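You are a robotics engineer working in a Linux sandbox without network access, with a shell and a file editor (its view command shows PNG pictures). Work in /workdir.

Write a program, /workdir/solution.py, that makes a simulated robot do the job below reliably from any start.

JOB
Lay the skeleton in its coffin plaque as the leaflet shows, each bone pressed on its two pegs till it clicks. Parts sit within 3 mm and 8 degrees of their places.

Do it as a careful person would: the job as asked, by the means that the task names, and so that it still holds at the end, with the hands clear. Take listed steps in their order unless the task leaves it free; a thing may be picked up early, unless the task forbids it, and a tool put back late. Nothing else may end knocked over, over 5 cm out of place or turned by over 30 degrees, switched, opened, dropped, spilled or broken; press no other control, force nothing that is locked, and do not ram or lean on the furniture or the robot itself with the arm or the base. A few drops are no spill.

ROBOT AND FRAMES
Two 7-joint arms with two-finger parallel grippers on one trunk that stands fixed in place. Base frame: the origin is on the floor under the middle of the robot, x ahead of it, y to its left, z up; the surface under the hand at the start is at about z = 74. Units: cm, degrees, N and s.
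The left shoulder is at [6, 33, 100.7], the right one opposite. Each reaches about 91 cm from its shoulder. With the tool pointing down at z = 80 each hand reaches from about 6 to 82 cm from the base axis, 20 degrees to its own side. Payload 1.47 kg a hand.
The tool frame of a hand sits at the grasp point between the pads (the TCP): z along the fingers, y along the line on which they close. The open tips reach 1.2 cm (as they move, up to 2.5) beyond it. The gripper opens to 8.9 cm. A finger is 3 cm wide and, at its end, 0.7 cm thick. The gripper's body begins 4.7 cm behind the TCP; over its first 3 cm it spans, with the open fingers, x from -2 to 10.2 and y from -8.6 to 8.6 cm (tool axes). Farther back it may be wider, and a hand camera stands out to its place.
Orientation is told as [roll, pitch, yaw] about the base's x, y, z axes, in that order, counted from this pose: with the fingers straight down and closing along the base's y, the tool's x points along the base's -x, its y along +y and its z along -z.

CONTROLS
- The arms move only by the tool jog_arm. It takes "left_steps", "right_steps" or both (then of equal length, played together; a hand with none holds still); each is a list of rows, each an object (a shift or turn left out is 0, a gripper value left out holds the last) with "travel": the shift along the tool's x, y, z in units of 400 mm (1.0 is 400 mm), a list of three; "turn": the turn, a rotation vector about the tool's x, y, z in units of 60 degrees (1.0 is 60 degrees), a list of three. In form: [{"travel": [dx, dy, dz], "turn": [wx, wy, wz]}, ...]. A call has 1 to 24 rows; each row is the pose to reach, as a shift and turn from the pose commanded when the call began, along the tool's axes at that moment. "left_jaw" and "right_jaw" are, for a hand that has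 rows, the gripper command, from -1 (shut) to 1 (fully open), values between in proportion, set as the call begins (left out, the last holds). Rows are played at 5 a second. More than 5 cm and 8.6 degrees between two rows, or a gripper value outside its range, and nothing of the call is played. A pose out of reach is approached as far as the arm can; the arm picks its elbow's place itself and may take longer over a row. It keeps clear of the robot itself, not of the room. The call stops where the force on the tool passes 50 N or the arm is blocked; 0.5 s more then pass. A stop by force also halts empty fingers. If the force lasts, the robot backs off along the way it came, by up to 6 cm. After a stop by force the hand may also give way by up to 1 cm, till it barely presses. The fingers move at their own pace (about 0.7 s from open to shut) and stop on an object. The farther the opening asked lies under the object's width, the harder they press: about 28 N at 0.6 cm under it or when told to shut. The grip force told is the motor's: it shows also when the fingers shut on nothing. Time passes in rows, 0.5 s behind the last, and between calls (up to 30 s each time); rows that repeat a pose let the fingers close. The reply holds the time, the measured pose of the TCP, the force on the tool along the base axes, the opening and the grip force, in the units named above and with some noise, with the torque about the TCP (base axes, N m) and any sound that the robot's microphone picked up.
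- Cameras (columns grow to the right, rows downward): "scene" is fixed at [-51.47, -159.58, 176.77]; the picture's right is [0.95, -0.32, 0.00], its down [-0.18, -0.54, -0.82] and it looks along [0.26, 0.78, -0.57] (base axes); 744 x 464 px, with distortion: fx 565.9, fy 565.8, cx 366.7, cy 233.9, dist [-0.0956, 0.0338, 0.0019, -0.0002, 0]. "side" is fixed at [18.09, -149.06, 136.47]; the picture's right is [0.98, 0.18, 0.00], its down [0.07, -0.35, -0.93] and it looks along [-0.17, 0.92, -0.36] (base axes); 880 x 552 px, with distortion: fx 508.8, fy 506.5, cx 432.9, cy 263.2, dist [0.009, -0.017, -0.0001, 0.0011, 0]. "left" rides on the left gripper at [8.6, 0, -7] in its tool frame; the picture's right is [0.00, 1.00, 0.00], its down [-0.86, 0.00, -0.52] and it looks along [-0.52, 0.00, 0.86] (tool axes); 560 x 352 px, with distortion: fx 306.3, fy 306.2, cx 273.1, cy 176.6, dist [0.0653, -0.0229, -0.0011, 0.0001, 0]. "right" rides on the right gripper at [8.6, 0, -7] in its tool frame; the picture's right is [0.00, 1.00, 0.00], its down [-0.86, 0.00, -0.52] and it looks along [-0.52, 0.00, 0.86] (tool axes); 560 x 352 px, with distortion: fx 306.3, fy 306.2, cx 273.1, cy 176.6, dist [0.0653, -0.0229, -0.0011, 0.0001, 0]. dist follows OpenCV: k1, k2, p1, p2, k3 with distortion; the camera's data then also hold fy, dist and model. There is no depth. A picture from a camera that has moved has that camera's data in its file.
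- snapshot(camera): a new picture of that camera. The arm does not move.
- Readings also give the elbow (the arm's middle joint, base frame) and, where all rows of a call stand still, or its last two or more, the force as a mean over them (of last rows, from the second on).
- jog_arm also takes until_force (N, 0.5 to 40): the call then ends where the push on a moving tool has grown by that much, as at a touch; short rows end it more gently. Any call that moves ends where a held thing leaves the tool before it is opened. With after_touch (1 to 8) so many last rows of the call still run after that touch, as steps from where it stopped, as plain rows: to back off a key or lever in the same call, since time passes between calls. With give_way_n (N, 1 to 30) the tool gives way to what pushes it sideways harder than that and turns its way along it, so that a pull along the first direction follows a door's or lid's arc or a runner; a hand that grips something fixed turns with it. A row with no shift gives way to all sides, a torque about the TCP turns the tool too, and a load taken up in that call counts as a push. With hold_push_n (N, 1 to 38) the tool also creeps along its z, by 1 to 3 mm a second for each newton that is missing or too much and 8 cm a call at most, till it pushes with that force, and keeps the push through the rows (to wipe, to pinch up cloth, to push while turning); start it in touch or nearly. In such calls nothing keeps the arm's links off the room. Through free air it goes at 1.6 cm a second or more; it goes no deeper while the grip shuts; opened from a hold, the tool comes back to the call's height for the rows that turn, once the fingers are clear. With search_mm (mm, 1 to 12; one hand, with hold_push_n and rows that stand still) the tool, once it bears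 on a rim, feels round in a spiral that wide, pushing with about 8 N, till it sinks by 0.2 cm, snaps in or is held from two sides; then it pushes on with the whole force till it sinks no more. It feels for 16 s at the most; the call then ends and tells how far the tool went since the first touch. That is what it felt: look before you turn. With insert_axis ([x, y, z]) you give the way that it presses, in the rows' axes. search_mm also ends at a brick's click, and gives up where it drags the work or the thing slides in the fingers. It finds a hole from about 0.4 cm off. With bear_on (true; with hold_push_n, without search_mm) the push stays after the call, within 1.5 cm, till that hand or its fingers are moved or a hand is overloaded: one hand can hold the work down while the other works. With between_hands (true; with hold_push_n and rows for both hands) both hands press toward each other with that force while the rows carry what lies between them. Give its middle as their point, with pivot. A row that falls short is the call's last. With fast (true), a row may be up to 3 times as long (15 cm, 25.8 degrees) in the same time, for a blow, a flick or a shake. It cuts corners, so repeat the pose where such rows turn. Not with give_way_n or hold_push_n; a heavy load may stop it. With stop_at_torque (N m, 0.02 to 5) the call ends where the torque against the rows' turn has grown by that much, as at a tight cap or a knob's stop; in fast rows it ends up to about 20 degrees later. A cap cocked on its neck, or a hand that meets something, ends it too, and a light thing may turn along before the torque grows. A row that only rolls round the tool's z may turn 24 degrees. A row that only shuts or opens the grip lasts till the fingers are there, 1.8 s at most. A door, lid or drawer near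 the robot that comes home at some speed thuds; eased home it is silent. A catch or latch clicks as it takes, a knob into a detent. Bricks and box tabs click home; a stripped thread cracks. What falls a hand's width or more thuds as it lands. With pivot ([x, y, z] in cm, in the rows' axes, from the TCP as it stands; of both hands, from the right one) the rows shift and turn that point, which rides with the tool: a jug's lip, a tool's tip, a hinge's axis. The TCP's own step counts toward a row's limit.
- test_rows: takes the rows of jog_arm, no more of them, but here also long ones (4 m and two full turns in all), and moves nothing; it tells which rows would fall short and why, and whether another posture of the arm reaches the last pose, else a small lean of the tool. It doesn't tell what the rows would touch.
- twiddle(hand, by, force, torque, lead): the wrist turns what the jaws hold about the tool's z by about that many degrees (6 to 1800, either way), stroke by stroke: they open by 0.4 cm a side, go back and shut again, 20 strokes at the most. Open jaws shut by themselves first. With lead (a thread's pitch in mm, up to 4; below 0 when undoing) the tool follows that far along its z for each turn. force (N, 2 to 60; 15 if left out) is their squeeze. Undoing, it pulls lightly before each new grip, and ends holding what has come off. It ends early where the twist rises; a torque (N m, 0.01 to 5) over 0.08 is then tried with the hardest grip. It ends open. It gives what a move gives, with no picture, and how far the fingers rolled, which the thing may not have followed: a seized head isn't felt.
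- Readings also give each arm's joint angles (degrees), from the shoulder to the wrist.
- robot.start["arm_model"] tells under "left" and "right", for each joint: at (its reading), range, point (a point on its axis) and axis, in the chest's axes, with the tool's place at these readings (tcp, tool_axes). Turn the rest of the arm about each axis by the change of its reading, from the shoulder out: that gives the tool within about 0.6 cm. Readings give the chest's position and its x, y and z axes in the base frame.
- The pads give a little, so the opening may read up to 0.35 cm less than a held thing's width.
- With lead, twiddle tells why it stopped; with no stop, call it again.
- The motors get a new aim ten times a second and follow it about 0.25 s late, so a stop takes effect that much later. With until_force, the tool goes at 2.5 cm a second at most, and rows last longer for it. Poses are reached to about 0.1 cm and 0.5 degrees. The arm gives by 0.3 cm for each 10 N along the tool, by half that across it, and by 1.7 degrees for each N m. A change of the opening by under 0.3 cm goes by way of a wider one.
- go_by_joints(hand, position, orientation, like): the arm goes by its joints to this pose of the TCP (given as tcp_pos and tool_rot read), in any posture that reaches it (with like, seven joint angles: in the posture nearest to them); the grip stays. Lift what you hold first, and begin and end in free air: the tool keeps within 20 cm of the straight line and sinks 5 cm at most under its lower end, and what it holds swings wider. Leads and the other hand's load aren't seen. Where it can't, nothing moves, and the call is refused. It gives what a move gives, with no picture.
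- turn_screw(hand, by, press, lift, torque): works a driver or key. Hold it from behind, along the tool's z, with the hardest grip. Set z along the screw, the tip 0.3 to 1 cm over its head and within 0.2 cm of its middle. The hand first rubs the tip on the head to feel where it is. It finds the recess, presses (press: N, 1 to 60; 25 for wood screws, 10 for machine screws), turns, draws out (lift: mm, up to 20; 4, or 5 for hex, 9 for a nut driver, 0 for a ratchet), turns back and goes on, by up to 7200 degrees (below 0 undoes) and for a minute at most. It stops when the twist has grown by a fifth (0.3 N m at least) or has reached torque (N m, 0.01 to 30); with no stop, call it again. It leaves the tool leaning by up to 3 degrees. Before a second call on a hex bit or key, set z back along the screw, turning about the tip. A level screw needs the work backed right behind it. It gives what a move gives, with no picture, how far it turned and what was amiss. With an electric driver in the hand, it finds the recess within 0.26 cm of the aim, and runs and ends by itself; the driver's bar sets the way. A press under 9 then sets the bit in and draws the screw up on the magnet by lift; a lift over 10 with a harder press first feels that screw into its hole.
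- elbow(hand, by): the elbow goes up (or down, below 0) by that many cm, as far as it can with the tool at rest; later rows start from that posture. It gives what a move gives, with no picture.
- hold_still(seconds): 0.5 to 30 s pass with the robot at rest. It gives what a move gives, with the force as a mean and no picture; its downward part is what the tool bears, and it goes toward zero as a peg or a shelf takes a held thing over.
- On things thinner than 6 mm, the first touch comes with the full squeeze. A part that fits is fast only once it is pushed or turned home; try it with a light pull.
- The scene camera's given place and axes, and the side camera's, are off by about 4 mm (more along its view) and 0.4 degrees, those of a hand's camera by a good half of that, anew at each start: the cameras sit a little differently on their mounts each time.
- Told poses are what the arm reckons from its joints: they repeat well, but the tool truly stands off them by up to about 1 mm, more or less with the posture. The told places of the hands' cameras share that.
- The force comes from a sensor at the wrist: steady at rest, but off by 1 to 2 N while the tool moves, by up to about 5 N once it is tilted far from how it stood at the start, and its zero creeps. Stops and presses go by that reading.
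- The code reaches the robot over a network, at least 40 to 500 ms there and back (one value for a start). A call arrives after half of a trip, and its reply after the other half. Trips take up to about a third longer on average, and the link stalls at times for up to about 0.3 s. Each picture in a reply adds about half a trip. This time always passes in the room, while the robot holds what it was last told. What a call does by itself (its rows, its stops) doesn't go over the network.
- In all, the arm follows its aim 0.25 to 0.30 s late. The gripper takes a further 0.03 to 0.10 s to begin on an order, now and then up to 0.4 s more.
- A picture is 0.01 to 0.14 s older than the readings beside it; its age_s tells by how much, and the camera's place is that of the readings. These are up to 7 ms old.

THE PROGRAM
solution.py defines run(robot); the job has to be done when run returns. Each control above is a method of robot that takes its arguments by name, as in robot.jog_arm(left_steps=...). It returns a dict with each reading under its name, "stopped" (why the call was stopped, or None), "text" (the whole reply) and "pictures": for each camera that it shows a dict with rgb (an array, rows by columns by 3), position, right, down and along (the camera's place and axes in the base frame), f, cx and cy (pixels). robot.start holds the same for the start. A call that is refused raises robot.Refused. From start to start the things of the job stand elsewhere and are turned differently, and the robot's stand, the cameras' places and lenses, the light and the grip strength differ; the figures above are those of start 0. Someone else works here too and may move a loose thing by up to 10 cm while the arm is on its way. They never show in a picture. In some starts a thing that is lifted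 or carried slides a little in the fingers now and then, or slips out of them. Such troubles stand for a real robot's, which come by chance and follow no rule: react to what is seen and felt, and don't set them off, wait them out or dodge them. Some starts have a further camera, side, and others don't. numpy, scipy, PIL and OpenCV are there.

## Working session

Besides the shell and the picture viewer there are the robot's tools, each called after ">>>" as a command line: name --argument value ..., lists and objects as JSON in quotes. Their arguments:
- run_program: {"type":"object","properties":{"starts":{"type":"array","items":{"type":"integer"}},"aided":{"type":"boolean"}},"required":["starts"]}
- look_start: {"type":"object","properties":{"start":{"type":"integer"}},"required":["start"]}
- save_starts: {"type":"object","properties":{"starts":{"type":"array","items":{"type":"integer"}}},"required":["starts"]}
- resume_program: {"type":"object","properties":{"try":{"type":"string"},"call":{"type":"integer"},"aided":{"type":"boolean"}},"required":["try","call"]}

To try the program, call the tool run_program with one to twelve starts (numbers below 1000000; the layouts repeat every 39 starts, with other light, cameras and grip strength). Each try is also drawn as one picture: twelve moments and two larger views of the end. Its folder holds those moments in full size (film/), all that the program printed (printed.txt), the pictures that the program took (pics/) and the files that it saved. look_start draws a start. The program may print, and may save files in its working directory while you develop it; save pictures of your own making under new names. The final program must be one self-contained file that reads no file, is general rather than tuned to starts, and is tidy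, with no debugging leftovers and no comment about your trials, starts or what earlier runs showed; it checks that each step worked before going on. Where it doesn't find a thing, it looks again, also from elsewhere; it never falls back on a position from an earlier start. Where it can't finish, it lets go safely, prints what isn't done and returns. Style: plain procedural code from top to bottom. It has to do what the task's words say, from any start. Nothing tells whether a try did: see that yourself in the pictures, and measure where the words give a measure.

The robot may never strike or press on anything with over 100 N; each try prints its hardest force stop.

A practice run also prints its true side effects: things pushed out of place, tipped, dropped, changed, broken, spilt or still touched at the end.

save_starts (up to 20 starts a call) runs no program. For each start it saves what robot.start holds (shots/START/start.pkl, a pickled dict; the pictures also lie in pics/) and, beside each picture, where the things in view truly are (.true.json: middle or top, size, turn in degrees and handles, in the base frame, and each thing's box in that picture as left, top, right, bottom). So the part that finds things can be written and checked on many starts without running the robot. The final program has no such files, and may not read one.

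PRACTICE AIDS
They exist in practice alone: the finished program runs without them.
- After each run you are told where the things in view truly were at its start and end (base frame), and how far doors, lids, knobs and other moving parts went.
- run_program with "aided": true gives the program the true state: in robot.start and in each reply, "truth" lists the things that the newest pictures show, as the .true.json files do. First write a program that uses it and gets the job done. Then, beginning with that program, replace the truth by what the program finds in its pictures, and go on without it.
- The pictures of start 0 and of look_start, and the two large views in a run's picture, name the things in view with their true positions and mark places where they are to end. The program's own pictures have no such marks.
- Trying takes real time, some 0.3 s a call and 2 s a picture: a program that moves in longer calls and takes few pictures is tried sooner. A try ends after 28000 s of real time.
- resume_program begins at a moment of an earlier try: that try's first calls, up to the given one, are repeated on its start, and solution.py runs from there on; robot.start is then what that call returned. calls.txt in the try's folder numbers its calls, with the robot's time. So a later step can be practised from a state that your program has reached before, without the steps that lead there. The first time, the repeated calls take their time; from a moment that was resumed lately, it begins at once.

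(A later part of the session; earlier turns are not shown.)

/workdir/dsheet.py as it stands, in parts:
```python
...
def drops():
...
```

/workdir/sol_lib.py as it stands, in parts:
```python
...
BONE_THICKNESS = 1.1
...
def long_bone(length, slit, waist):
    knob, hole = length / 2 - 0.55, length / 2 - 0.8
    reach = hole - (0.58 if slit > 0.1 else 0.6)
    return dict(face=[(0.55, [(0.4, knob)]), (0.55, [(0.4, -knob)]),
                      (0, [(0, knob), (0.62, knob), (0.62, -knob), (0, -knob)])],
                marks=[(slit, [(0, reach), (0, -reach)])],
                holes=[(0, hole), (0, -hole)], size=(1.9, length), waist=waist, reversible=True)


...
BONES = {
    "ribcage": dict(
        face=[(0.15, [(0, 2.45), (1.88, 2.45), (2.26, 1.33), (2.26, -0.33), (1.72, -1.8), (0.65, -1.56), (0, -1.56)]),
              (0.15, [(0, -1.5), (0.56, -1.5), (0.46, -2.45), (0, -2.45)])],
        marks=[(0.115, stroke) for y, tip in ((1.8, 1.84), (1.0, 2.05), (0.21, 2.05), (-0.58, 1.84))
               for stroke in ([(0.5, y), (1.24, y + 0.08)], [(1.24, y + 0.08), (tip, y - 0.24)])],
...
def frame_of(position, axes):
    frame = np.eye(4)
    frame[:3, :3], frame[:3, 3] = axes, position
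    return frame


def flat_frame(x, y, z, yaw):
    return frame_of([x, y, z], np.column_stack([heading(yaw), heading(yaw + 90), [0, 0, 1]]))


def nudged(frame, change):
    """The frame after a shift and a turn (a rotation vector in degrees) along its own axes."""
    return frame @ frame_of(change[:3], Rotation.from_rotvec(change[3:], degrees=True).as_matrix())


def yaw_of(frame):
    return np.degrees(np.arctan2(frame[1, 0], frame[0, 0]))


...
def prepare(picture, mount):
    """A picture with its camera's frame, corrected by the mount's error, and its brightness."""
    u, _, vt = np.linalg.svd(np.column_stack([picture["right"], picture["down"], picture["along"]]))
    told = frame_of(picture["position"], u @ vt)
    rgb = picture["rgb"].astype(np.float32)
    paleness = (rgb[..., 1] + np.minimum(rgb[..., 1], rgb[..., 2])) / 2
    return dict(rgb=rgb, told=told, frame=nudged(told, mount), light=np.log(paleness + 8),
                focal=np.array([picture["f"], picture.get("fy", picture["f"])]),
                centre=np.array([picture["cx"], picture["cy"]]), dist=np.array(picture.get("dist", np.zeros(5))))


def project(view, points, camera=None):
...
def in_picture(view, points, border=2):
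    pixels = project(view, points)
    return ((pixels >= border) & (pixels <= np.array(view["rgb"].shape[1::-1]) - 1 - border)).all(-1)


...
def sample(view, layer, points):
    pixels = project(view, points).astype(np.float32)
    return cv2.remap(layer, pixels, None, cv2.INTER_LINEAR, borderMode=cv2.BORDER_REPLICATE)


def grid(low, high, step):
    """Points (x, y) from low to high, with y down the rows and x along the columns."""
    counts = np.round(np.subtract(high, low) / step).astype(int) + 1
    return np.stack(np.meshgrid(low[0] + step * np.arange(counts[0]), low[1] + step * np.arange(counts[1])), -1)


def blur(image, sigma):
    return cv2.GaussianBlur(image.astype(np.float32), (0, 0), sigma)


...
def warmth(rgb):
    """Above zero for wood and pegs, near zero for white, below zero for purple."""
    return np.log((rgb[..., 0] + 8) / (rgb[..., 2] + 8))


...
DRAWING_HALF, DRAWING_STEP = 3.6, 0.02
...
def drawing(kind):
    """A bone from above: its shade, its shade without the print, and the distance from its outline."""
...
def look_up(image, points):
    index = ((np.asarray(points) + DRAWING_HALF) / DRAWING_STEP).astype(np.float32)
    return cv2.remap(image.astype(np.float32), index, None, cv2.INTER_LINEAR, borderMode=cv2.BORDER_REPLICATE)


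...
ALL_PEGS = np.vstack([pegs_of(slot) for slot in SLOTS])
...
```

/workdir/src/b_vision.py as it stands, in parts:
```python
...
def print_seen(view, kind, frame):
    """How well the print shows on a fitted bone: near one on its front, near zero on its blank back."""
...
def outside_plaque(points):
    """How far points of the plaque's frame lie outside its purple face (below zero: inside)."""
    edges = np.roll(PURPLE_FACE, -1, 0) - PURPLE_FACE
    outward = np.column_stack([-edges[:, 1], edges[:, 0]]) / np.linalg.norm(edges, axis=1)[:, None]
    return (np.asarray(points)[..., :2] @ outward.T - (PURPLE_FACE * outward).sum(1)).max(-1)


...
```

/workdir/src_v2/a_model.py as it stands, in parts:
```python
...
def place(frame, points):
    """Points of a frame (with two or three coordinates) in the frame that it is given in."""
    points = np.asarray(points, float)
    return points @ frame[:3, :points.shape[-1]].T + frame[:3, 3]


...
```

View /workdir/runs/013_start33/film.png

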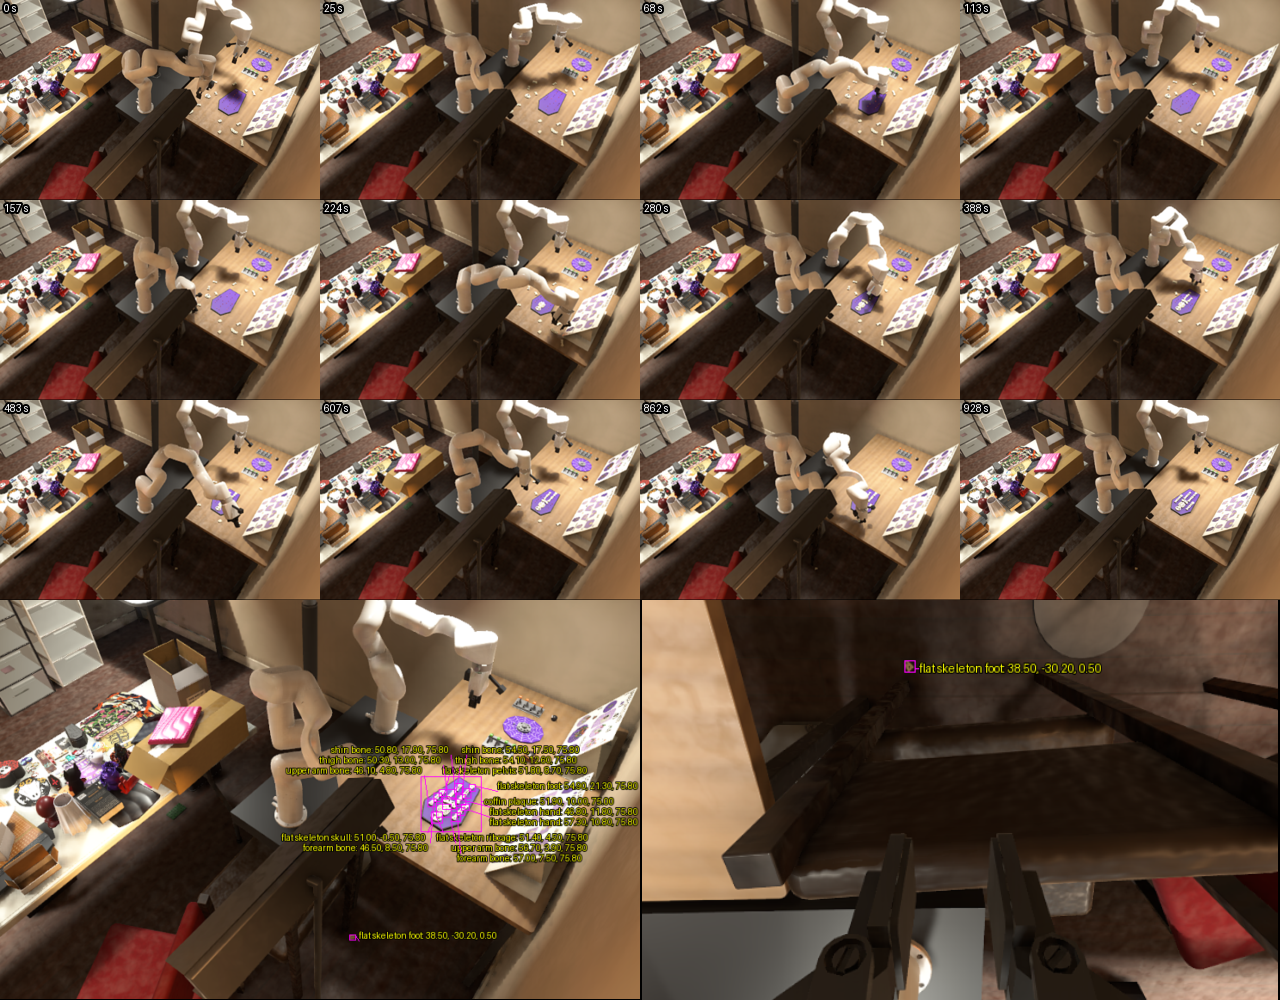

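```bash
cd /workdir; cp -r src src_v3; python3 dsheet.py; python3 - <<'E'
from dsheet import *
for d in drops():
    t=d['truth']
    if t is None: print(d['f'],d['kind'],None); continue
    on=outside_plaque(place(np.linalg.inv(d['plaque']),np.array(t['centre'])))
    print(d['f'],d['kind'],np.round(t['centre']-d['point'],1),t['centre'][2],t['tilt'],'onplaque' if on<0.5 else 'table',len(d['seated']),[v is not None for v in d['v']].count(True))
print(t)
E
```

```text
22
start16/d0165.pkl shin [1.4 2.8 1.4] 76.9 0 onplaque 5 7
start16/d0196.pkl hand None
start16/d0225.pkl upper arm [ 0.5 -4.7  0.2] 75.7 0 onplaque 5 7
start16/d0255.pkl foot None
start16/d0282.pkl forearm [-0.2  0.1 -1. ] 74.5 0 table 5 7
start16/d0312.pkl upper arm [ 1.7 -3.9 -0.6] 74.9 90 table 5 6
start18/d0153.pkl shin [0.5 0.  1.4] 76.9 0 onplaque 5 7
start18/d0186.pkl shin None
start18/d0219.pkl forearm [0.5 1.7 0.7] 76.2 39 onplaque 5 7
start18/d0249.pkl hand [-0.8  0.9  0.7] 76.2 90 onplaque 5 7
start18/d0274.pkl forearm [ 0.7  5.3 -1. ] 74.5 180 table 5 6
start18/d0299.pkl upper arm [-5.5  1.8 -1. ] 74.5 180 table 5 6
start2/d0120.pkl thigh [1.4 1.2 0.6] 76.1 15 onplaque 3 7
start2/d0150.pkl thigh [-0.1  3.6  1.4] 76.9 0 onplaque 3 7
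start2/d0181.pkl shin [-0.7  0.3  0.8] 76.3 133 onplaque 3 7
start2/d0211.pkl foot [ 3.9 -2.9 -1. ] 74.5 180 table 3 7
start2/d0241.pkl forearm [ 1.  -6.9 -0.4] 75.1 157 table 3 6
start2/d0268.pkl hand [-0.2  0.4 -1. ] 74.5 0 table 3 7
start6/d0103.pkl pelvis None
start6/d0138.pkl thigh [-3.2 -1.8  7.7] 83.2 15 onplaque 2 3
start6/d0178.pkl shin [ 0.9 -4.7 -0.6] 74.9 90 table 2 7
start6/d0216.pkl thigh None
start6/d0256.pkl upper arm None
start6/d0286.pkl hand [-2.2  4.7 -1. ] 74.5 0 table 2 6
start7/d0210.pkl shin [-0.9  3.4  0.7] 76.2 37 onplaque 5 7
start7/d0241.pkl hand [ 2.5  6.4 -0.5] 75.0 90 table 5 7
start7/d0273.pkl forearm [ 0.2 -3.2  0.2] 75.7 180 onplaque 5 7
start7/d0310.pkl forearm [-1.2 -0.1 -0.1] 75.4 90 table 5 6
start9/d0208.pkl foot [-5.9  0.9 -1. ] 74.5 0 table 7 7
start9/d0243.pkl foot [0.5 1.6 0.2] 75.7 180 onplaque 7 7
start9/d0272.pkl upper arm [-0.4  1.1  0.6] 76.1 90 onplaque 7 7
start9/d0306.pkl forearm [-1.1 -0.6  0.6] 76.1 90 onplaque 7 6
start9/d0336.pkl hand None
start9/d0373.pkl forearm [-6.3  1.5 -1. ] 74.5 0 table 7 5
{'name': 'forearm bone', 'centre': [39.7, -16.5, 74.5], 'size': [1.9, 3.1, 1.1], 'yaw': 14.0, 'tilt': 0, 'foot_top_z': [74.0, 75.1]}
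```

View /workdir/v/a.png

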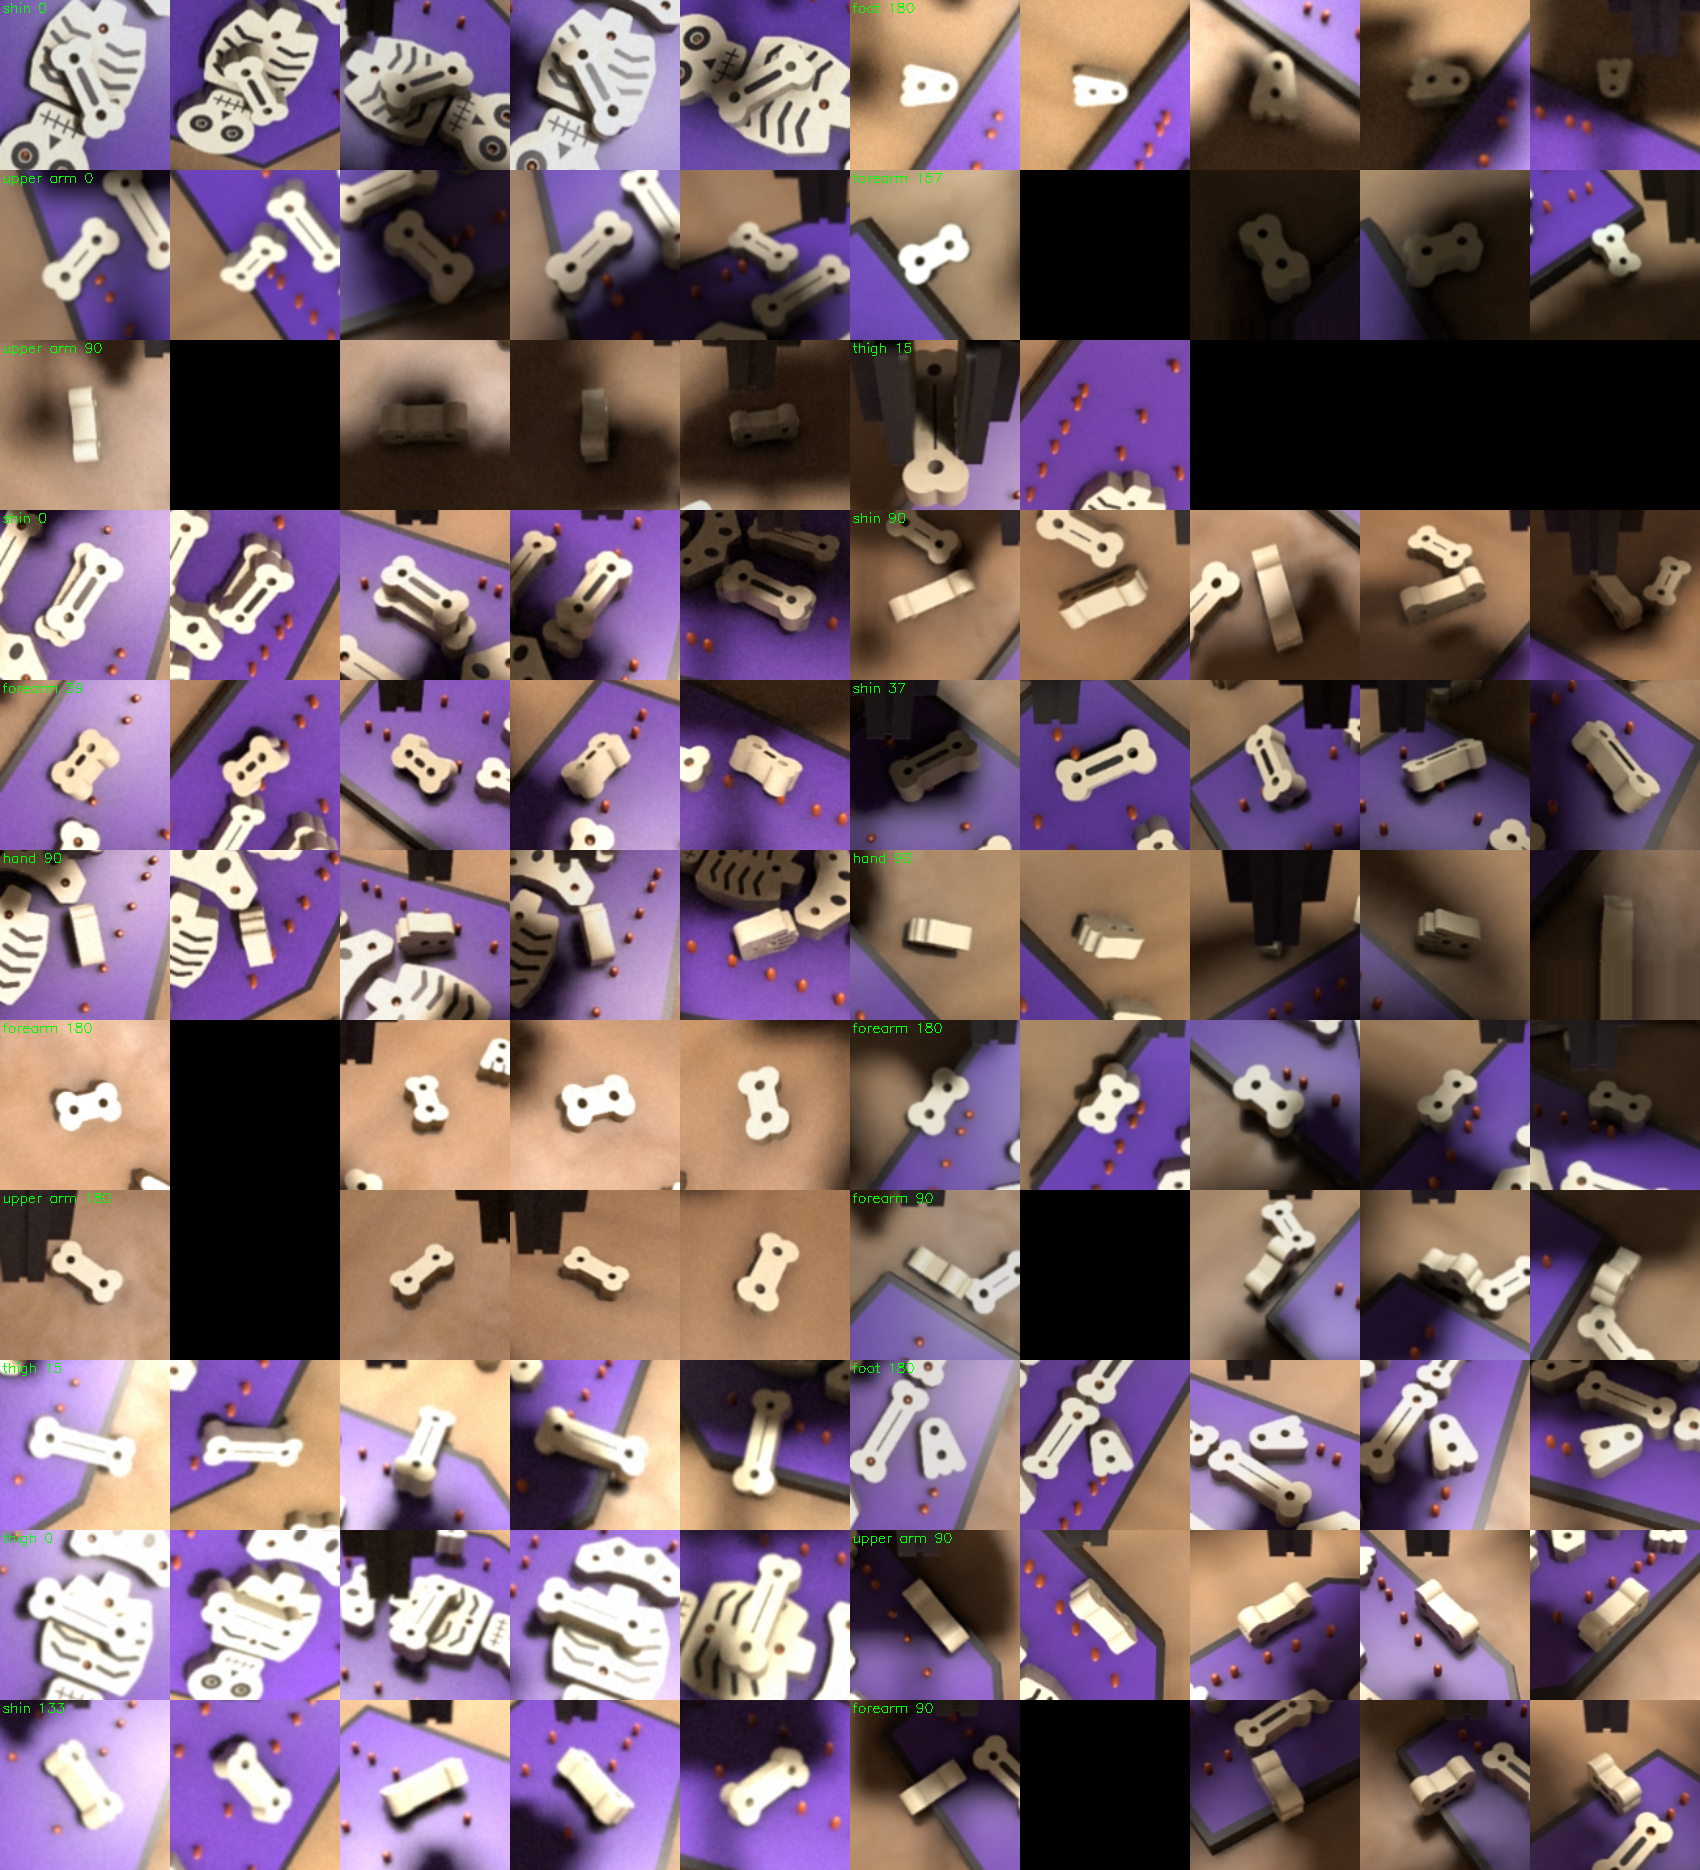

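```bash
cd /workdir; cp solution.py sol_lib.py; mkdir -p proto; cat > proto/loc.py <<'E'
# ------------------------------------------------------------------ finding a bone that has fallen

EDGE_STEP = 0.14


@lru_cache(maxsize=None)
def edges_of(kind):
    """Points along a bone's edges, about its middle: position, direction, the two faces that meet there,
    and whether it belongs to the print."""
    shade, blank, outside = drawing(kind)
    rows = []
    for mask, faces in ((outside < 0, (1, -1)), (blank < 0.3, (1, -1)), (shade != blank, (1,))):
        for contour in cv2.findContours(mask.astype(np.uint8), cv2.RETR_LIST, cv2.CHAIN_APPROX_NONE)[0]:
            line = ndimage.gaussian_filter1d(contour[:, 0] * DRAWING_STEP - DRAWING_HALF, 3, axis=0, mode="wrap")
            steps = np.roll(line, -1, 0) - line
            lengths = np.linalg.norm(steps, axis=1)
            for index in np.searchsorted(np.cumsum(lengths), np.arange(0, lengths.sum() - 0.05, EDGE_STEP)):
                along = steps[index] / lengths[index]
                for face in faces:
                    wall = [-along[1], along[0], 0] if len(rows) >= 0 and mask[0, 0] == 0 and mask.sum() == (outside < 0).sum() else [0, 0, face]
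                    rows.append([*line[index], face * BONE_THICKNESS / 2, *along, 0, *wall, len(faces) == 1])
    rows = np.array(rows)
    return rows[:, :3], rows[:, 3:6], rows[:, 6:9], rows[:, 9] > 0


def visible_edges(kind, frame, camera, printed=True):
    """The edges of a bone with its middle at the frame that a camera at that point sees, in the room."""
    points, directions, walls, marks = edges_of(kind)
    toward = place(np.linalg.inv(frame), camera)
    toward /= np.linalg.norm(toward)
    seen = ((points[:, 2] * toward[2] > 0.06) | (walls @ toward > 0.15)) & (printed | ~marks)
    across = points @ [toward[1], -toward[0], 0]
    rims = [(*points[end, :2], z) for end in (across.argmin(), across.argmax()) for z in np.arange(-0.42, 0.5, EDGE_STEP)]
    return place(frame, np.vstack([points[seen], rims])), np.vstack([directions[seen], [[0, 0, 1]] * len(rims)]) @ frame[:3, :3].T


def edge_field(layers, floor):
    """At each pixel the doubled angle of the edge that runs through it, as a complex number up to length one."""
    slopes = [cv2.Sobel(layer, -1, 0, 1) / 8 - 1j * cv2.Sobel(layer, -1, 1, 0) / 8 for layer in layers]
    strength = sum(np.abs(slope) ** 2 for slope in slopes)
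    return sum(slope ** 2 for slope in slopes) / (0.5 * strength + 0.5 * blur(strength, P['ns']) + floor ** 2)


def doubled(steps):
    step = steps[..., 0] + 1j * steps[..., 1]
    return step ** 2 / (np.abs(step) + 1e-9)


def planes(field, sigma):
    return blur(np.dstack([field.real, field.imag]), sigma)


def colour_layers(view):
    return [blur(view["light"], 0.7), P['w'] * blur(warmth(view["rgb"]), 1.0)]


P = dict(ns=2.0, w=1.0, floor=0.02, cb=1.0)


def orientations(kind):
    turns = range(0, 180 if BONES[kind]["reversible"] else 360, 12)
    return Rotation.from_euler("ZXZ", [(way, tilt, turn - way) for tilt in range(0, 91, 15)
                                       for way in np.linspace(0, 360, 1 + int(22 * np.sin(np.radians(tilt))), endpoint=False)
                                       for turn in turns], degrees=True).as_matrix()


def gap_under(kind, frame, ground):
    """How far a bone floats over the known things (below zero: how deep it is in them)."""
    points = place(frame, edges_of(kind)[0] * [0.85, 0.9, 1])
    return (points[:, 2] - ground(points)).min()


def rough_poses(views, kind, centre, reach, ground):
    """Poses of the bone's middle, within reach of the centre, whose edges run along edges in all views."""
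    plane = place(flat_frame(*centre, 0), grid([-reach - 4] * 2, [reach + 4] * 2, EDGE_STEP))
    spots = place(flat_frame(*centre, 0), grid([-reach] * 2, [reach] * 2, EDGE_STEP))
    spots[..., 2] = ground(spots)
    spots = np.vstack([spots + [0, 0, height] for height in P.get('hs', np.arange(0.5, 0.4 + max(BONES[kind]["size"]) / 2 + 0.6, 0.25))])
    size = len(plane)
    sights = []
    for view in views:
        camera = view["frame"][:3, 3]

        def on_plane(points, camera=camera):
            return (camera + (points - camera) * (centre[2] - camera[2]) / (points[..., 2:] - camera[2]) - plane[0, 0])[..., :2] / EDGE_STEP

        field = edge_field([sample(view, layer, plane) for layer in colour_layers(view)], P['floor'] * 1.5) * in_picture(view, plane)
        sights.append((camera, on_plane, cv2.split(planes(field, P['cb'])), on_plane(spots).astype(np.float32)))
    found = []
    for axes in orientations(kind):
        total, length = 0, 0
        for camera, on_plane, field, cells in sights:
            points, directions = visible_edges(kind, frame_of(centre, axes), camera, printed=False)
            weights = doubled(on_plane(points + EDGE_STEP * directions) - on_plane(points))
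            offsets = np.round(on_plane(points) - on_plane(centre)).astype(int)
            half = np.abs(offsets).max()
            pattern = np.zeros((2 * half + 1,) * 2, complex)
            np.add.at(pattern, (offsets[:, 1] + half, offsets[:, 0] + half), weights)
            score = cv2.filter2D(field[0], -1, pattern.real) + cv2.filter2D(field[1], -1, pattern.imag)
            total = total + cv2.remap(score, cells, None, cv2.INTER_LINEAR)
            length += np.abs(weights).sum()
        for _ in range(2):
            at = np.unravel_index(total.argmax(), total.shape)
            found.append((total[at] / length ** P.get('pw',0.75), frame_of(spots[at], axes)))
            total[np.abs(spots[..., :2] - spots[at][:2]).max(-1) < 1.5] = 0
    return [frame for _, frame in sorted(found, key=lambda one: -one[0]) if abs(gap_under(kind, frame, ground)) < 0.6]


def edge_match(views, fields, kind, frame, printed=True):
    total, length = 0, 1e-6
    for view, field in zip(views, fields):
        points, directions = visible_edges(kind, frame, view["frame"][:3, 3], printed)
        pixels, ahead = project(view, np.array([points, points + EDGE_STEP * directions]))
        weights = doubled(ahead - pixels)
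        seen = cv2.remap(field, pixels[None].astype(np.float32), None, cv2.INTER_LINEAR)[0]
        total += seen[:, 0] @ weights.real + seen[:, 1] @ weights.imag
        length += np.abs(weights).sum()
    return total / length


def refine(views, fields, kind, frame, steps, printed=True):
    best = edge_match(views, fields, kind, frame, printed)
    for step in steps:
        for change in np.diag([step] * 3 + [40 * step] * 3):
            for sign in (1, -1):
                trial = nudged(frame, sign * change)
                score = edge_match(views, fields, kind, trial, printed)
                if score > best:
                    best, frame = score, trial
                    break
    return best, frame


def find_fallen(views, kind, centre, reach, ground):
    fields = [edge_field(colour_layers(view), P['floor']) for view in views]
    soft, sharp = [planes(field, 2.0) for field in fields], [planes(field, 0.7) for field in fields]
    rough = []
    for frame in rough_poses(views, kind, centre, reach, ground):
        if len(rough) < 24 and sum(np.linalg.norm(frame[:3, 3] - other[:3, 3]) < 1.0 for other in rough) < 4:
            rough.append(frame)
    fits = []
    for frame in rough:
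        frame = refine(views, soft, kind, frame, (0.15, 0.15, 0.08, 0.08), False)[1]
        score, frame = refine(views, sharp, kind, frame, (0.08, 0.04, 0.04, 0.02), False)
        fits.append((score, frame, gap_under(kind, frame, ground)))
    return sorted(fits, key=lambda fit: -fit[0])
E
cat > proto/evloc.py <<'E'
import sys,time; sys.path.insert(0,'/workdir')
from dsheet import *
exec(open('proto/loc.py').read())
def make_ground(d,table):
    pl=flat_frame(*d['plaque'][:2,3],table,yaw_of(d['plaque']))
    low=d['point'][:2]-18; pts=place(flat_frame(0,0,table,0),grid(low,low+36,0.1)); loc=place(np.linalg.inv(pl),pts)
    h=np.where(outside_plaque(loc)<0.45,1.2,0.)
    for p in ALL_PEGS: h[np.linalg.norm(loc[...,:2]-p,axis=-1)<0.22]=2.0
    for b,z in [(dict(kind=s[0],frame=nudged(pl,[*s[1],0,0,0,0])),2.3) for s in d['seated']]+[(b,1.1) for b in d['bones'] if not b.get('dropped') and b['likeness']>0.8]:
        l=place(np.linalg.inv(b['frame']),pts)[...,:2]; m=look_up(drawing(b['kind'])[2],l)<0; h[m]=np.maximum(h[m],z)
    def ground(p):
        c=np.clip(np.round((p[...,:2]-low)/0.1).astype(int),0,360); return table+h[c[...,1],c[...,0]]
    return ground
if __name__=='__main__':
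  D=[d for d in drops() if d['truth'] and d['truth']['centre'][2]<80]
  sel=eval(sys.argv[2]) if len(sys.argv)>2 else (0,1,3,5)
  part=int(sys.argv[1])
  if len(sys.argv)>3: P.update(eval(sys.argv[3]))
  for d in D[part::2]:
    vs=[d['v'][i] for i in sel if d['v'][i]]; t=d['truth']; table=vs[0]['table']; t0=time.time()
    fits=find_fallen(vs,d['kind'],np.array([*d['point'][:2],table+1.5]),7.5,make_ground(d,table))
    err=[np.linalg.norm(f[1][:3,3]-t['centre']) for f in fits]; tilt=np.degrees(np.arccos(fits[0][1][2,2]))
    good=[(i,round(f[0],2)) for i,f in enumerate(fits) if err[i]<0.4][:1]; bad=[(round(f[0],2),round(f[2],1),round(err[i],1)) for i,f in enumerate(fits) if err[i]>=0.4][:2]
    print(d['f'][:-4],d['kind'],len(vs),'tilt',t['tilt'],round(tilt),'err %.2f gap %.2f'%(err[0],fits[0][2]),'true',good,'false',bad,'%.0fs'%(time.time()-t0),flush=True)
E
export OMP_NUM_THREADS=1 OPENBLAS_NUM_THREADS=1; (timeout 560 python3 proto/evloc.py 0 > /tmp/l0.txt 2>&1 &  timeout 560 python3 proto/evloc.py 1 > /tmp/l1.txt 2>&1; wait); cat /tmp/l0.txt /tmp/l1.txt | sed 's/np.float64//g;s/np.float32//g'
```

```text
start16/d0165 shin 4 tilt 0 60 err 9.44 gap -0.28 true [] false [((0.39), (-0.3), (9.4)), ((0.38), (-0.4), (7.8))] 62s
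start16/d0282 forearm 4 tilt 0 2 err 0.07 gap 0.02 true [(0, (0.92))] false [((0.48), (-0.0), (0.4)), ((0.32), (0.0), (0.5))] 52s
start18/d0153 shin 4 tilt 0 1 err 0.10 gap 0.05 true [(0, (0.89))] false [((0.39), (-0.3), (4.3)), ((0.39), (-0.4), (4.4))] 71s
start18/d0249 hand 4 tilt 90 91 err 0.12 gap 0.18 true [(0, (0.78))] false [((0.39), (-0.5), (6.5)), ((0.38), (-0.9), (6.9))] 99s
start18/d0299 upper arm 3 tilt 180 1 err 0.11 gap 0.01 true [(0, (0.97))] false [((0.38), (0.4), (1.0)), ((0.36), (0.5), (1.0))] 50s
start2/d0150 thigh 4 tilt 0 1 err 0.12 gap -0.02 true [(0, (0.68))] false [((0.47), (-0.0), (7.4)), ((0.46), (0.1), (7.4))] 65s
start2/d0211 foot 4 tilt 180 5 err 0.14 gap -0.06 true [(0, (0.85))] false [((0.42), (0.7), (1.1)), ((0.42), (0.6), (1.0))] 91s
start16/d0225 upper arm 4 tilt 0 2 err 0.16 gap -0.02 true [(0, (0.96))] false [((0.48), (-1.2), (3.5)), ((0.45), (-0.5), (7.4))] 59s
start16/d0312 upper arm 3 tilt 90 90 err 0.08 gap 0.17 true [(0, (0.79))] false [((0.35), (0.5), (11.8)), ((0.35), (0.3), (11.2))] 44s
start18/d0219 forearm 4 tilt 39 40 err 0.11 gap -0.02 true [(0, (0.79))] false [((0.4), (-0.7), (4.2)), ((0.39), (-0.5), (4.8))] 64s
start18/d0274 forearm 3 tilt 180 1 err 0.12 gap 0.02 true [(0, (0.98))] false [((0.49), (-0.3), (7.3)), ((0.46), (-0.7), (7.9))] 49s
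start2/d0120 thigh 4 tilt 15 14 err 0.16 gap -0.03 true [(0, (0.92))] false [((0.43), (-0.4), (6.4)), ((0.42), (-0.4), (5.6))] 66s
start2/d0181 shin 4 tilt 133 46 err 0.08 gap 0.07 true [(0, (0.85))] false [((0.39), (-0.3), (6.7)), ((0.39), (0.6), (7.9))] 61s
start2/d0241 forearm 3 tilt 157 23 err 0.10 gap 0.09 true [(0, (0.98))] false [((0.38), (-1.0), (7.6)), ((0.37), (-1.1), (7.4))] 45s
start6/d0178 shin 4 tilt 90 93 err 0.08 gap 0.13 true [(0, (0.85))] false [((0.44), (-0.3), (5.2)), ((0.43), (-0.0), (5.1))] 57s
start7/d0210 shin 4 tilt 37 38 err 0.11 gap -0.30 true [(0, (0.91))] false [((0.41), (0.8), (5.6)), ((0.41), (-0.6), (6.6))] 58s
start7/d0273 forearm 4 tilt 180 1 err 0.34 gap -0.17 true [(0, (0.82))] false [((0.46), (-0.9), (5.7)), ((0.46), (-0.9), (5.6))] 48s
```

```bash
cd /workdir; export OMP_NUM_THREADS=1 OPENBLAS_NUM_THREADS=1; cat > proto/prof.py <<'E'
import sys; sys.path.insert(0,'/workdir'); sys.path.insert(0,'/workdir/proto')
from evloc import *
import cProfile,pstats
d=[d for d in drops() if d['f'].startswith('start16/d0165')][0]
vs=[d['v'][i] for i in (0,1,3,5)]; table=vs[0]['table']; g=make_ground(d,table)
pr=cProfile.Profile(); pr.enable()
fits=find_fallen(vs,d['kind'],np.array([*d['point'][:2],table+1.5]),7.5,g)
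pr.disable(); pstats.Stats(pr).sort_stats('tottime').print_stats(8)
t=d['truth']; fields=[edge_field(colour_layers(v),P['floor']) for v in vs]; sharp=[planes(f,.7) for f in fields]
s,f=refine(vs,sharp,'shin',flat_frame(*t['centre'],t['yaw']),(0.08,.04,.04,.02),False); print(s,f[:3,3],t,gap_under('shin',f,g),g(f[:3,3]),cv2.getNumThreads())
E
python3 proto/prof.py 2>&1 | tail -18 | cut -c1-200
```

```text
         1666831 function calls (1666823 primitive calls) in 47.955 seconds

   Ordered by: internal time
   List reduced from 211 to 8 due to restriction <8>

   ncalls  tottime  percall  cumtime  percall filename:lineno(function)
    11880   17.848    0.002   17.848    0.002 {filter2D}
    26564   13.971    0.001   13.971    0.001 {method 'reduce' of 'numpy.ufunc' objects}
        1    7.676    7.676   45.630   45.630 <string>:73(rough_poses)
    14184    3.321    0.000    3.321    0.000 {remap}
    14176    1.136    0.000    2.747    0.000 <string>:26(visible_edges)
     8248    0.389    0.000    0.798    0.000 /workdir/sol_lib.py:137(project)
    39596    0.369    0.000    0.382    0.000 /workdir/sol_lib.py:113(place)


0.7506431644744533 [70.92620812 -0.77050391 76.8800234 ] {'name': 'shin bone', 'centre': [70.9, -0.8, 76.9], 'size': [1.9, 4.2, 1.1], 'yaw': 140.0, 'tilt': 0, 'foot_top_z': [76.3, 77.4]} -0.0147739509
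```

```bash
cd /workdir; python3 - <<'E'
s=open('proto/loc.py').read()
a=s.index("def rough_poses"); b=s.index("def edge_match")
s=s[:a]+'''def rough_poses(views, kind, centre, reach, ground):
    """Poses of the bone's middle, within reach of the centre, whose edges run along edges in all views."""
    step = P.get('st', 0.16)
    size = fft.next_fast_len(int(2 * (reach + 4) / step))
    plane = place(flat_frame(*centre, 0), grid([-size / 2 * step] * 2, [(size / 2 - 1) * step] * 2, step))
    spots = place(flat_frame(*centre, 0), grid([-reach] * 2, [reach] * 2, step))
    spots[..., 2] = ground(spots)
    spots = np.array([spots + [0, 0, height] for height in np.arange(0.55, 4.1, 0.28)])

    def on_plane(camera, points):
        return (camera + (points - camera) * (centre[2] - camera[2]) / (points[..., 2:] - camera[2]) - plane[0, 0])[..., :2] / step

    sights = []
    for view in views:
        camera = view["frame"][:3, 3]
        field = edge_field([sample(view, layer, plane) for layer in colour_layers(view)], P['floor'] * P.get('cf', 1.5)) * in_picture(view, plane)
        sights.append((camera, fft.fft2(planes(field, P['cb']).view(np.complex64)[..., 0]), on_plane(camera, spots).astype(np.float32)))
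    found = []
    for axes in orientations(kind):
        layers = int(((edges_of(kind)[0] @ axes[2]).max() + 0.9) / 0.28)
        total, length = 0, 0
        for camera, spectrum, cells in sights:
            points, directions = visible_edges(kind, frame_of(centre, axes), camera, printed=P.get('pr', False))
            start, ahead = on_plane(camera, np.array([points, points + EDGE_STEP * directions])) - on_plane(camera, centre)
            weights = doubled(ahead - start)
            pattern = np.zeros((size, size), np.complex64)
            np.add.at(pattern, tuple(np.round(start).astype(int).T[::-1]), weights)
            score = fft.ifft2(spectrum * fft.fft2(pattern).conj()).real
            total = total + cv2.remap(score, np.vstack(cells[:layers]), None, cv2.INTER_NEAREST)
            length += np.abs(weights).sum()
        total = total.reshape(layers, *spots.shape[1:3])
        for _ in range(P.get('n', 3)):
            layer, row, column = np.unravel_index(total.argmax(), total.shape)
            found.append((total[layer, row, column] / length ** P.get('pw', 0.75), frame_of(spots[layer, row, column], axes)))
            total[:, max(row - 8, 0):row + 9, max(column - 8, 0):column + 9] = 0
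    return [frame for _, frame in sorted(found, key=lambda one: -one[0])[:1500] if abs(gap_under(kind, frame, ground)) < 0.6]


'''+s[b:]
open('proto/loc.py','w').write("from scipy import fft\n"+s)
E
cat > proto/evc.py <<'E'
import sys; sys.path.insert(0,'/workdir'); sys.path.insert(0,'/workdir/proto')
from evloc import *
D=[d for d in drops() if d['truth'] and d['truth']['centre'][2]<80 and d['f'][:-4] in ('start16/d0165','start2/d0150','start18/d0153','start18/d0249','start16/d0312','start18/d0219','start9/d0306','start7/d0310','start7/d0273')]
for arg in sys.argv[1:]:
  P0=dict(P); P.update(eval(arg)); out=[]; t0=time.time()
  for d in D:
    vs=[d['v'][i] for i in (0,1,3,5) if d['v'][i]]; t=d['truth']; table=vs[0]['table']
    fr=rough_poses(vs,d['kind'],np.array([*d['point'][:2],table+1.5]),7.5,make_ground(d,table))
    tl=min(t['tilt'],180-t['tilt'])
    r=[i for i,f in enumerate(fr) if np.linalg.norm(f[:3,3]-t['centre'])<0.45 and abs(np.degrees(np.arccos(f[2,2]))-tl)<17]
    out.append(r[0] if r else None)
  print(arg,out,round((time.time()-t0)/len(D)),flush=True); P.clear(); P.update(P0)
E
export OMP_NUM_THREADS=1 OPENBLAS_NUM_THREADS=1; (timeout 500 python3 proto/evc.py "{}" "dict(pw=1.0)" "dict(pr=True)"  > /tmp/l0.txt 2>&1 &  timeout 500 python3 proto/evc.py "dict(cb=0.6)" "dict(cf=0.7)" "dict(ns=1.0)" > /tmp/l1.txt 2>&1; wait); cat /tmp/l0.txt /tmp/l1.txt
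```

```text
{} [61, 0, 0, 0, 0, 13, 0, 1, 0] 5
dict(pw=1.0) [88, 0, 0, 0, 0, 18, 0, 2, 0] 5
dict(pr=True) [30, 0, 0, 0, 0, 31, 0, 5, 0] 4
dict(cb=0.6) [13, 0, 0, 0, 0, 0, 0, 1, 0] 6
dict(cf=0.7) [65, 0, 0, 0, 0, 16, 0, 1, 0] 5
dict(ns=1.0) [31, 0, 0, 0, 0, 16, 0, 1, 0] 5
```

```bash
cd /workdir; cat > proto/loc.py <<'E'
from scipy import fft
# ------------------------------------------------------------------ finding a bone that has fallen

EDGE_STEP = 0.15


@lru_cache(maxsize=None)
def edges_of(kind):
    """Points along the outline and the holes on both faces of a bone, about its middle, with their
    directions and with the way that the outline's wall faces."""
    _, blank, outside = drawing(kind)
    rows = []
    for mask, has_wall in ((outside < 0, 1), (blank < 0.3, 0)):
        for contour in cv2.findContours(mask.astype(np.uint8), cv2.RETR_EXTERNAL, cv2.CHAIN_APPROX_NONE)[0]:
            line = ndimage.gaussian_filter1d(contour[:, 0] * DRAWING_STEP - DRAWING_HALF, 3, axis=0, mode="wrap")
            steps = np.roll(line, -1, 0) - line
            lengths = np.linalg.norm(steps, axis=1)
            for index in np.searchsorted(np.cumsum(lengths), np.arange(0, lengths.sum() - 0.05, EDGE_STEP)):
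                dx, dy = steps[index] / lengths[index]
                rows += [[*line[index], face * BONE_THICKNESS / 2, dx, dy, 0, -dy * has_wall, dx * has_wall, 0]
                         for face in (1, -1)]
    return np.hsplit(np.array(rows), 3)


def visible_edges(kind, middle, camera):
    """The starts and the ends of the short pieces of edge that a camera at that point sees of a bone."""
    points, directions, walls = edges_of(kind)
    toward = place(np.linalg.inv(middle), camera)
    toward /= np.linalg.norm(toward)
    seen = (points[:, 2] * toward[2] > 0.06) | (walls @ toward > 0.15)
    across = points @ [toward[1], -toward[0], 0]
    rims = [(*points[end, :2], z) for end in (across.argmin(), across.argmax()) for z in np.arange(-0.45, 0.5, EDGE_STEP)]
    starts = np.vstack([points[seen], rims])
    return place(middle, [starts, starts + EDGE_STEP * np.vstack([directions[seen], [[0, 0, 1]] * len(rims)])])


def edge_field(layers, softness):
    """At each pixel the doubled angle of the edge that runs through it, as a complex number up to length one."""
    slopes = [cv2.Sobel(layer, -1, 0, 1) - 1j * cv2.Sobel(layer, -1, 1, 0) for layer in layers]
    strength = sum(np.abs(slope) ** 2 for slope in slopes)
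    field = sum(slope ** 2 for slope in slopes) / ((strength + blur(strength, 1.5)) / 2 + 0.04)
    return blur(field.real, softness) + 1j * blur(field.imag, softness)


def doubled(starts, ends):
    """The doubled angles of pieces of edge, as complex numbers of their length."""
    step = (ends - starts) @ [1, 1j]
    return step ** 2 / (np.abs(step) + 1e-9)


def colour_layers(view):
    return [blur(view["light"], 0.7), blur(warmth(view["rgb"]), 1.0)]


def gap_under(kind, middle, ground):
    """How far a bone floats over the known things (below zero: how deep it is in them)."""
    points = place(middle, edges_of(kind)[0] * [0.85, 0.9, 1])
    return (points[:, 2] - ground_under(ground, points)).min()


def rough_poses(views, kind, centre, reach, ground):
    """Frames for the bone's middle, within reach of the centre, that lay its edges on edges in all views."""
    size = fft.next_fast_len(int(2 * (reach + 4) / EDGE_STEP))
    plane = place(flat_frame(*centre, 0), grid([0, 0], [size - 1] * 2, 1) * EDGE_STEP - reach - 4)
    spots = place(flat_frame(*centre, 0), grid([-reach] * 2, [reach] * 2, EDGE_STEP))
    spots[..., 2] = ground_under(ground, spots)
    spots = np.array([spots + [0, 0, height] for height in np.arange(0.55, 4.5, 0.28)])

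    def on_plane(camera, points):
        hits = camera + (points - camera) * (centre[2] - camera[2]) / (points[..., 2:] - camera[2])
        return (hits - plane[0, 0])[..., :2] / EDGE_STEP

    sights = []
    for view in views:
        camera = view["frame"][:3, 3]
        field = edge_field([sample(view, layer, plane) for layer in colour_layers(view)], 0.6) * in_picture(view, plane)
        sights.append((camera, fft.fft2(field), on_plane(camera, spots).astype(np.float32)))
    attitudes = [(way, tilt, turn - way) for tilt in range(0, 91, 15)
                 for way in np.linspace(0, 360, 1 + int(22 * np.sin(np.radians(tilt))), endpoint=False)
                 for turn in range(0, 180 if BONES[kind]["reversible"] else 360, 12)]
    found = []
    for axes in Rotation.from_euler("ZXZ", attitudes, degrees=True).as_matrix():
        levels = int(((edges_of(kind)[0] @ axes[2]).max() + 0.9) / 0.28)
        total, length = 0, 0
        for camera, spectrum, cells in sights:
            starts, ends = on_plane(camera, visible_edges(kind, frame_of(centre, axes), camera)) - on_plane(camera, centre)
            pattern = np.zeros((size, size), np.complex64)
            np.add.at(pattern, tuple(np.round(starts).astype(int).T[::-1]), doubled(starts, ends))
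            score = fft.ifft2(spectrum * fft.fft2(pattern).conj()).real
            total += cv2.remap(score, np.vstack(cells[:levels]), None, cv2.INTER_NEAREST).reshape(spots[:levels].shape[:3])
            length += np.linalg.norm(ends - starts, axis=1).sum()
        for _ in range(3):
            level, row, column = at = np.unravel_index(total.argmax(), total.shape)
            found.append((total[at] / length ** 0.75, frame_of(spots[at], axes)))
            total[:, max(row - 8, 0):row + 9, max(column - 8, 0):column + 9] = 0
    poses = []
    for _, middle in sorted(found, key=lambda one: -one[0])[:1500]:
        if len(poses) < 36 and sum(np.linalg.norm((middle - other)[:3, 3]) < 0.8 for other in poses) < 3 \
                and abs(gap_under(kind, middle, ground)) < 0.6:
            poses.append(middle)
    return poses


def fit_edges(views, fields, kind, middle, steps):
    """Move a bone's middle, by ever smaller steps, until its edges fit best. Gives the fit and the frame."""
    def match(frame):
        total, length = 0, 1e-6
        for view, field in zip(views, fields):
            starts, ends = project(view, visible_edges(kind, frame, view["frame"][:3, 3]))
            total += (ndimage.map_coordinates(field, starts.T[::-1], order=1) @ doubled(starts, ends).conj()).real
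            length += np.linalg.norm(ends - starts, axis=1).sum()
        return total / length

    best = (match(middle), middle)
    for step in steps:
        for change in np.diag([step] * 3 + [40 * step] * 3):
            trials = [nudged(best[1], sign * change) for sign in (1, -1)]
            best = max([best] + [(match(trial), trial) for trial in trials], key=lambda one: one[0])
    return best


def print_vote(views, kind, middle):
    """Above zero if the views show a print on the upper face of that frame, below zero if they show it blank."""
    face = nudged(middle, [0, 0, BONE_THICKNESS / 2, 0, 0, 0])
    vote = 0
    for view in views:
        toward = place(np.linalg.inv(face), view["frame"][:3, 3])
        facing = toward[2] / np.linalg.norm(toward)
        if facing > 0.25 and in_picture(view, face[:3, 3], 15):
            vote += facing * (print_seen(view, kind, face) - 0.3)
    return vote


def find_fallen(views, kind, centre, reach, ground):
    """The frame of the middle of a bone that lies anyhow near the centre, with z out of its printed face,
    and how well it fits."""
    soft, sharp = ([edge_field(colour_layers(view), softness) for view in views] for softness in (2.0, 0.7))
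    fits = [fit_edges(views, soft, kind, middle, (0.15, 0.08)) for middle in rough_poses(views, kind, centre, reach, ground)]
    fits = [fit_edges(views, sharp, kind, middle, (0.08, 0.08, 0.04, 0.04, 0.02))
            for _, middle in sorted(fits, key=lambda fit: -fit[0])[:12]]
    fits = sorted((fit for fit in fits if abs(gap_under(kind, fit[1], ground)) < 0.6), key=lambda fit: -fit[0])
    return fits
E
python3 - <<'E'
s=open('/workdir/proto/evloc.py').read()
s=s.replace("if __name__","def ground_under(g,p): return g(p)\nif __name__",1)
s=s.replace("tilt=np.degrees(np.arccos(fits[0][1][2,2]))","fl=[fits[0][1],nudged(fits[0][1],[0,0,0,0,180,0])]; vo=[print_vote(vs,d['kind'],f) for f in fl]; tilt=np.degrees(np.arccos(fl[int(np.argmax(vo))][2,2]))")
s=s.replace("'true',good","'vote',np.round(vo,1),'true',good")
s=s.replace("    err=[","    if not fits: print(d['f'],'none'); continue\n    err=[")
open('/workdir/proto/evloc.py','w').write(s)
E
export OMP_NUM_THREADS=1 OPENBLAS_NUM_THREADS=1; (timeout 560 python3 proto/evloc.py 0 > /tmp/l0.txt 2>&1 &  timeout 560 python3 proto/evloc.py 1 > /tmp/l1.txt 2>&1; wait); cat /tmp/l0.txt /tmp/l1.txt | sed 's/np.float64//g;s/np.float32//g;s/[()]//g'
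```

```text
Traceback most recent call last:
  File "/workdir/proto/evloc.py", line 25, in <module>
    good=[i,roundf[0],2 for i,f in enumeratefits if err[i]<0.4][:1]; bad=[roundf[0],2,roundf[2],1,rounderr[i],1 for i,f in enumeratefits if err[i]>=0.4][:2]
                                                                                                     ~^^^
IndexError: tuple index out of range
Traceback most recent call last:
  File "/workdir/proto/evloc.py", line 25, in <module>
    good=[i,roundf[0],2 for i,f in enumeratefits if err[i]<0.4][:1]; bad=[roundf[0],2,roundf[2],1,rounderr[i],1 for i,f in enumeratefits if err[i]>=0.4][:2]
                                                                                                     ~^^^
IndexError: tuple index out of range
```

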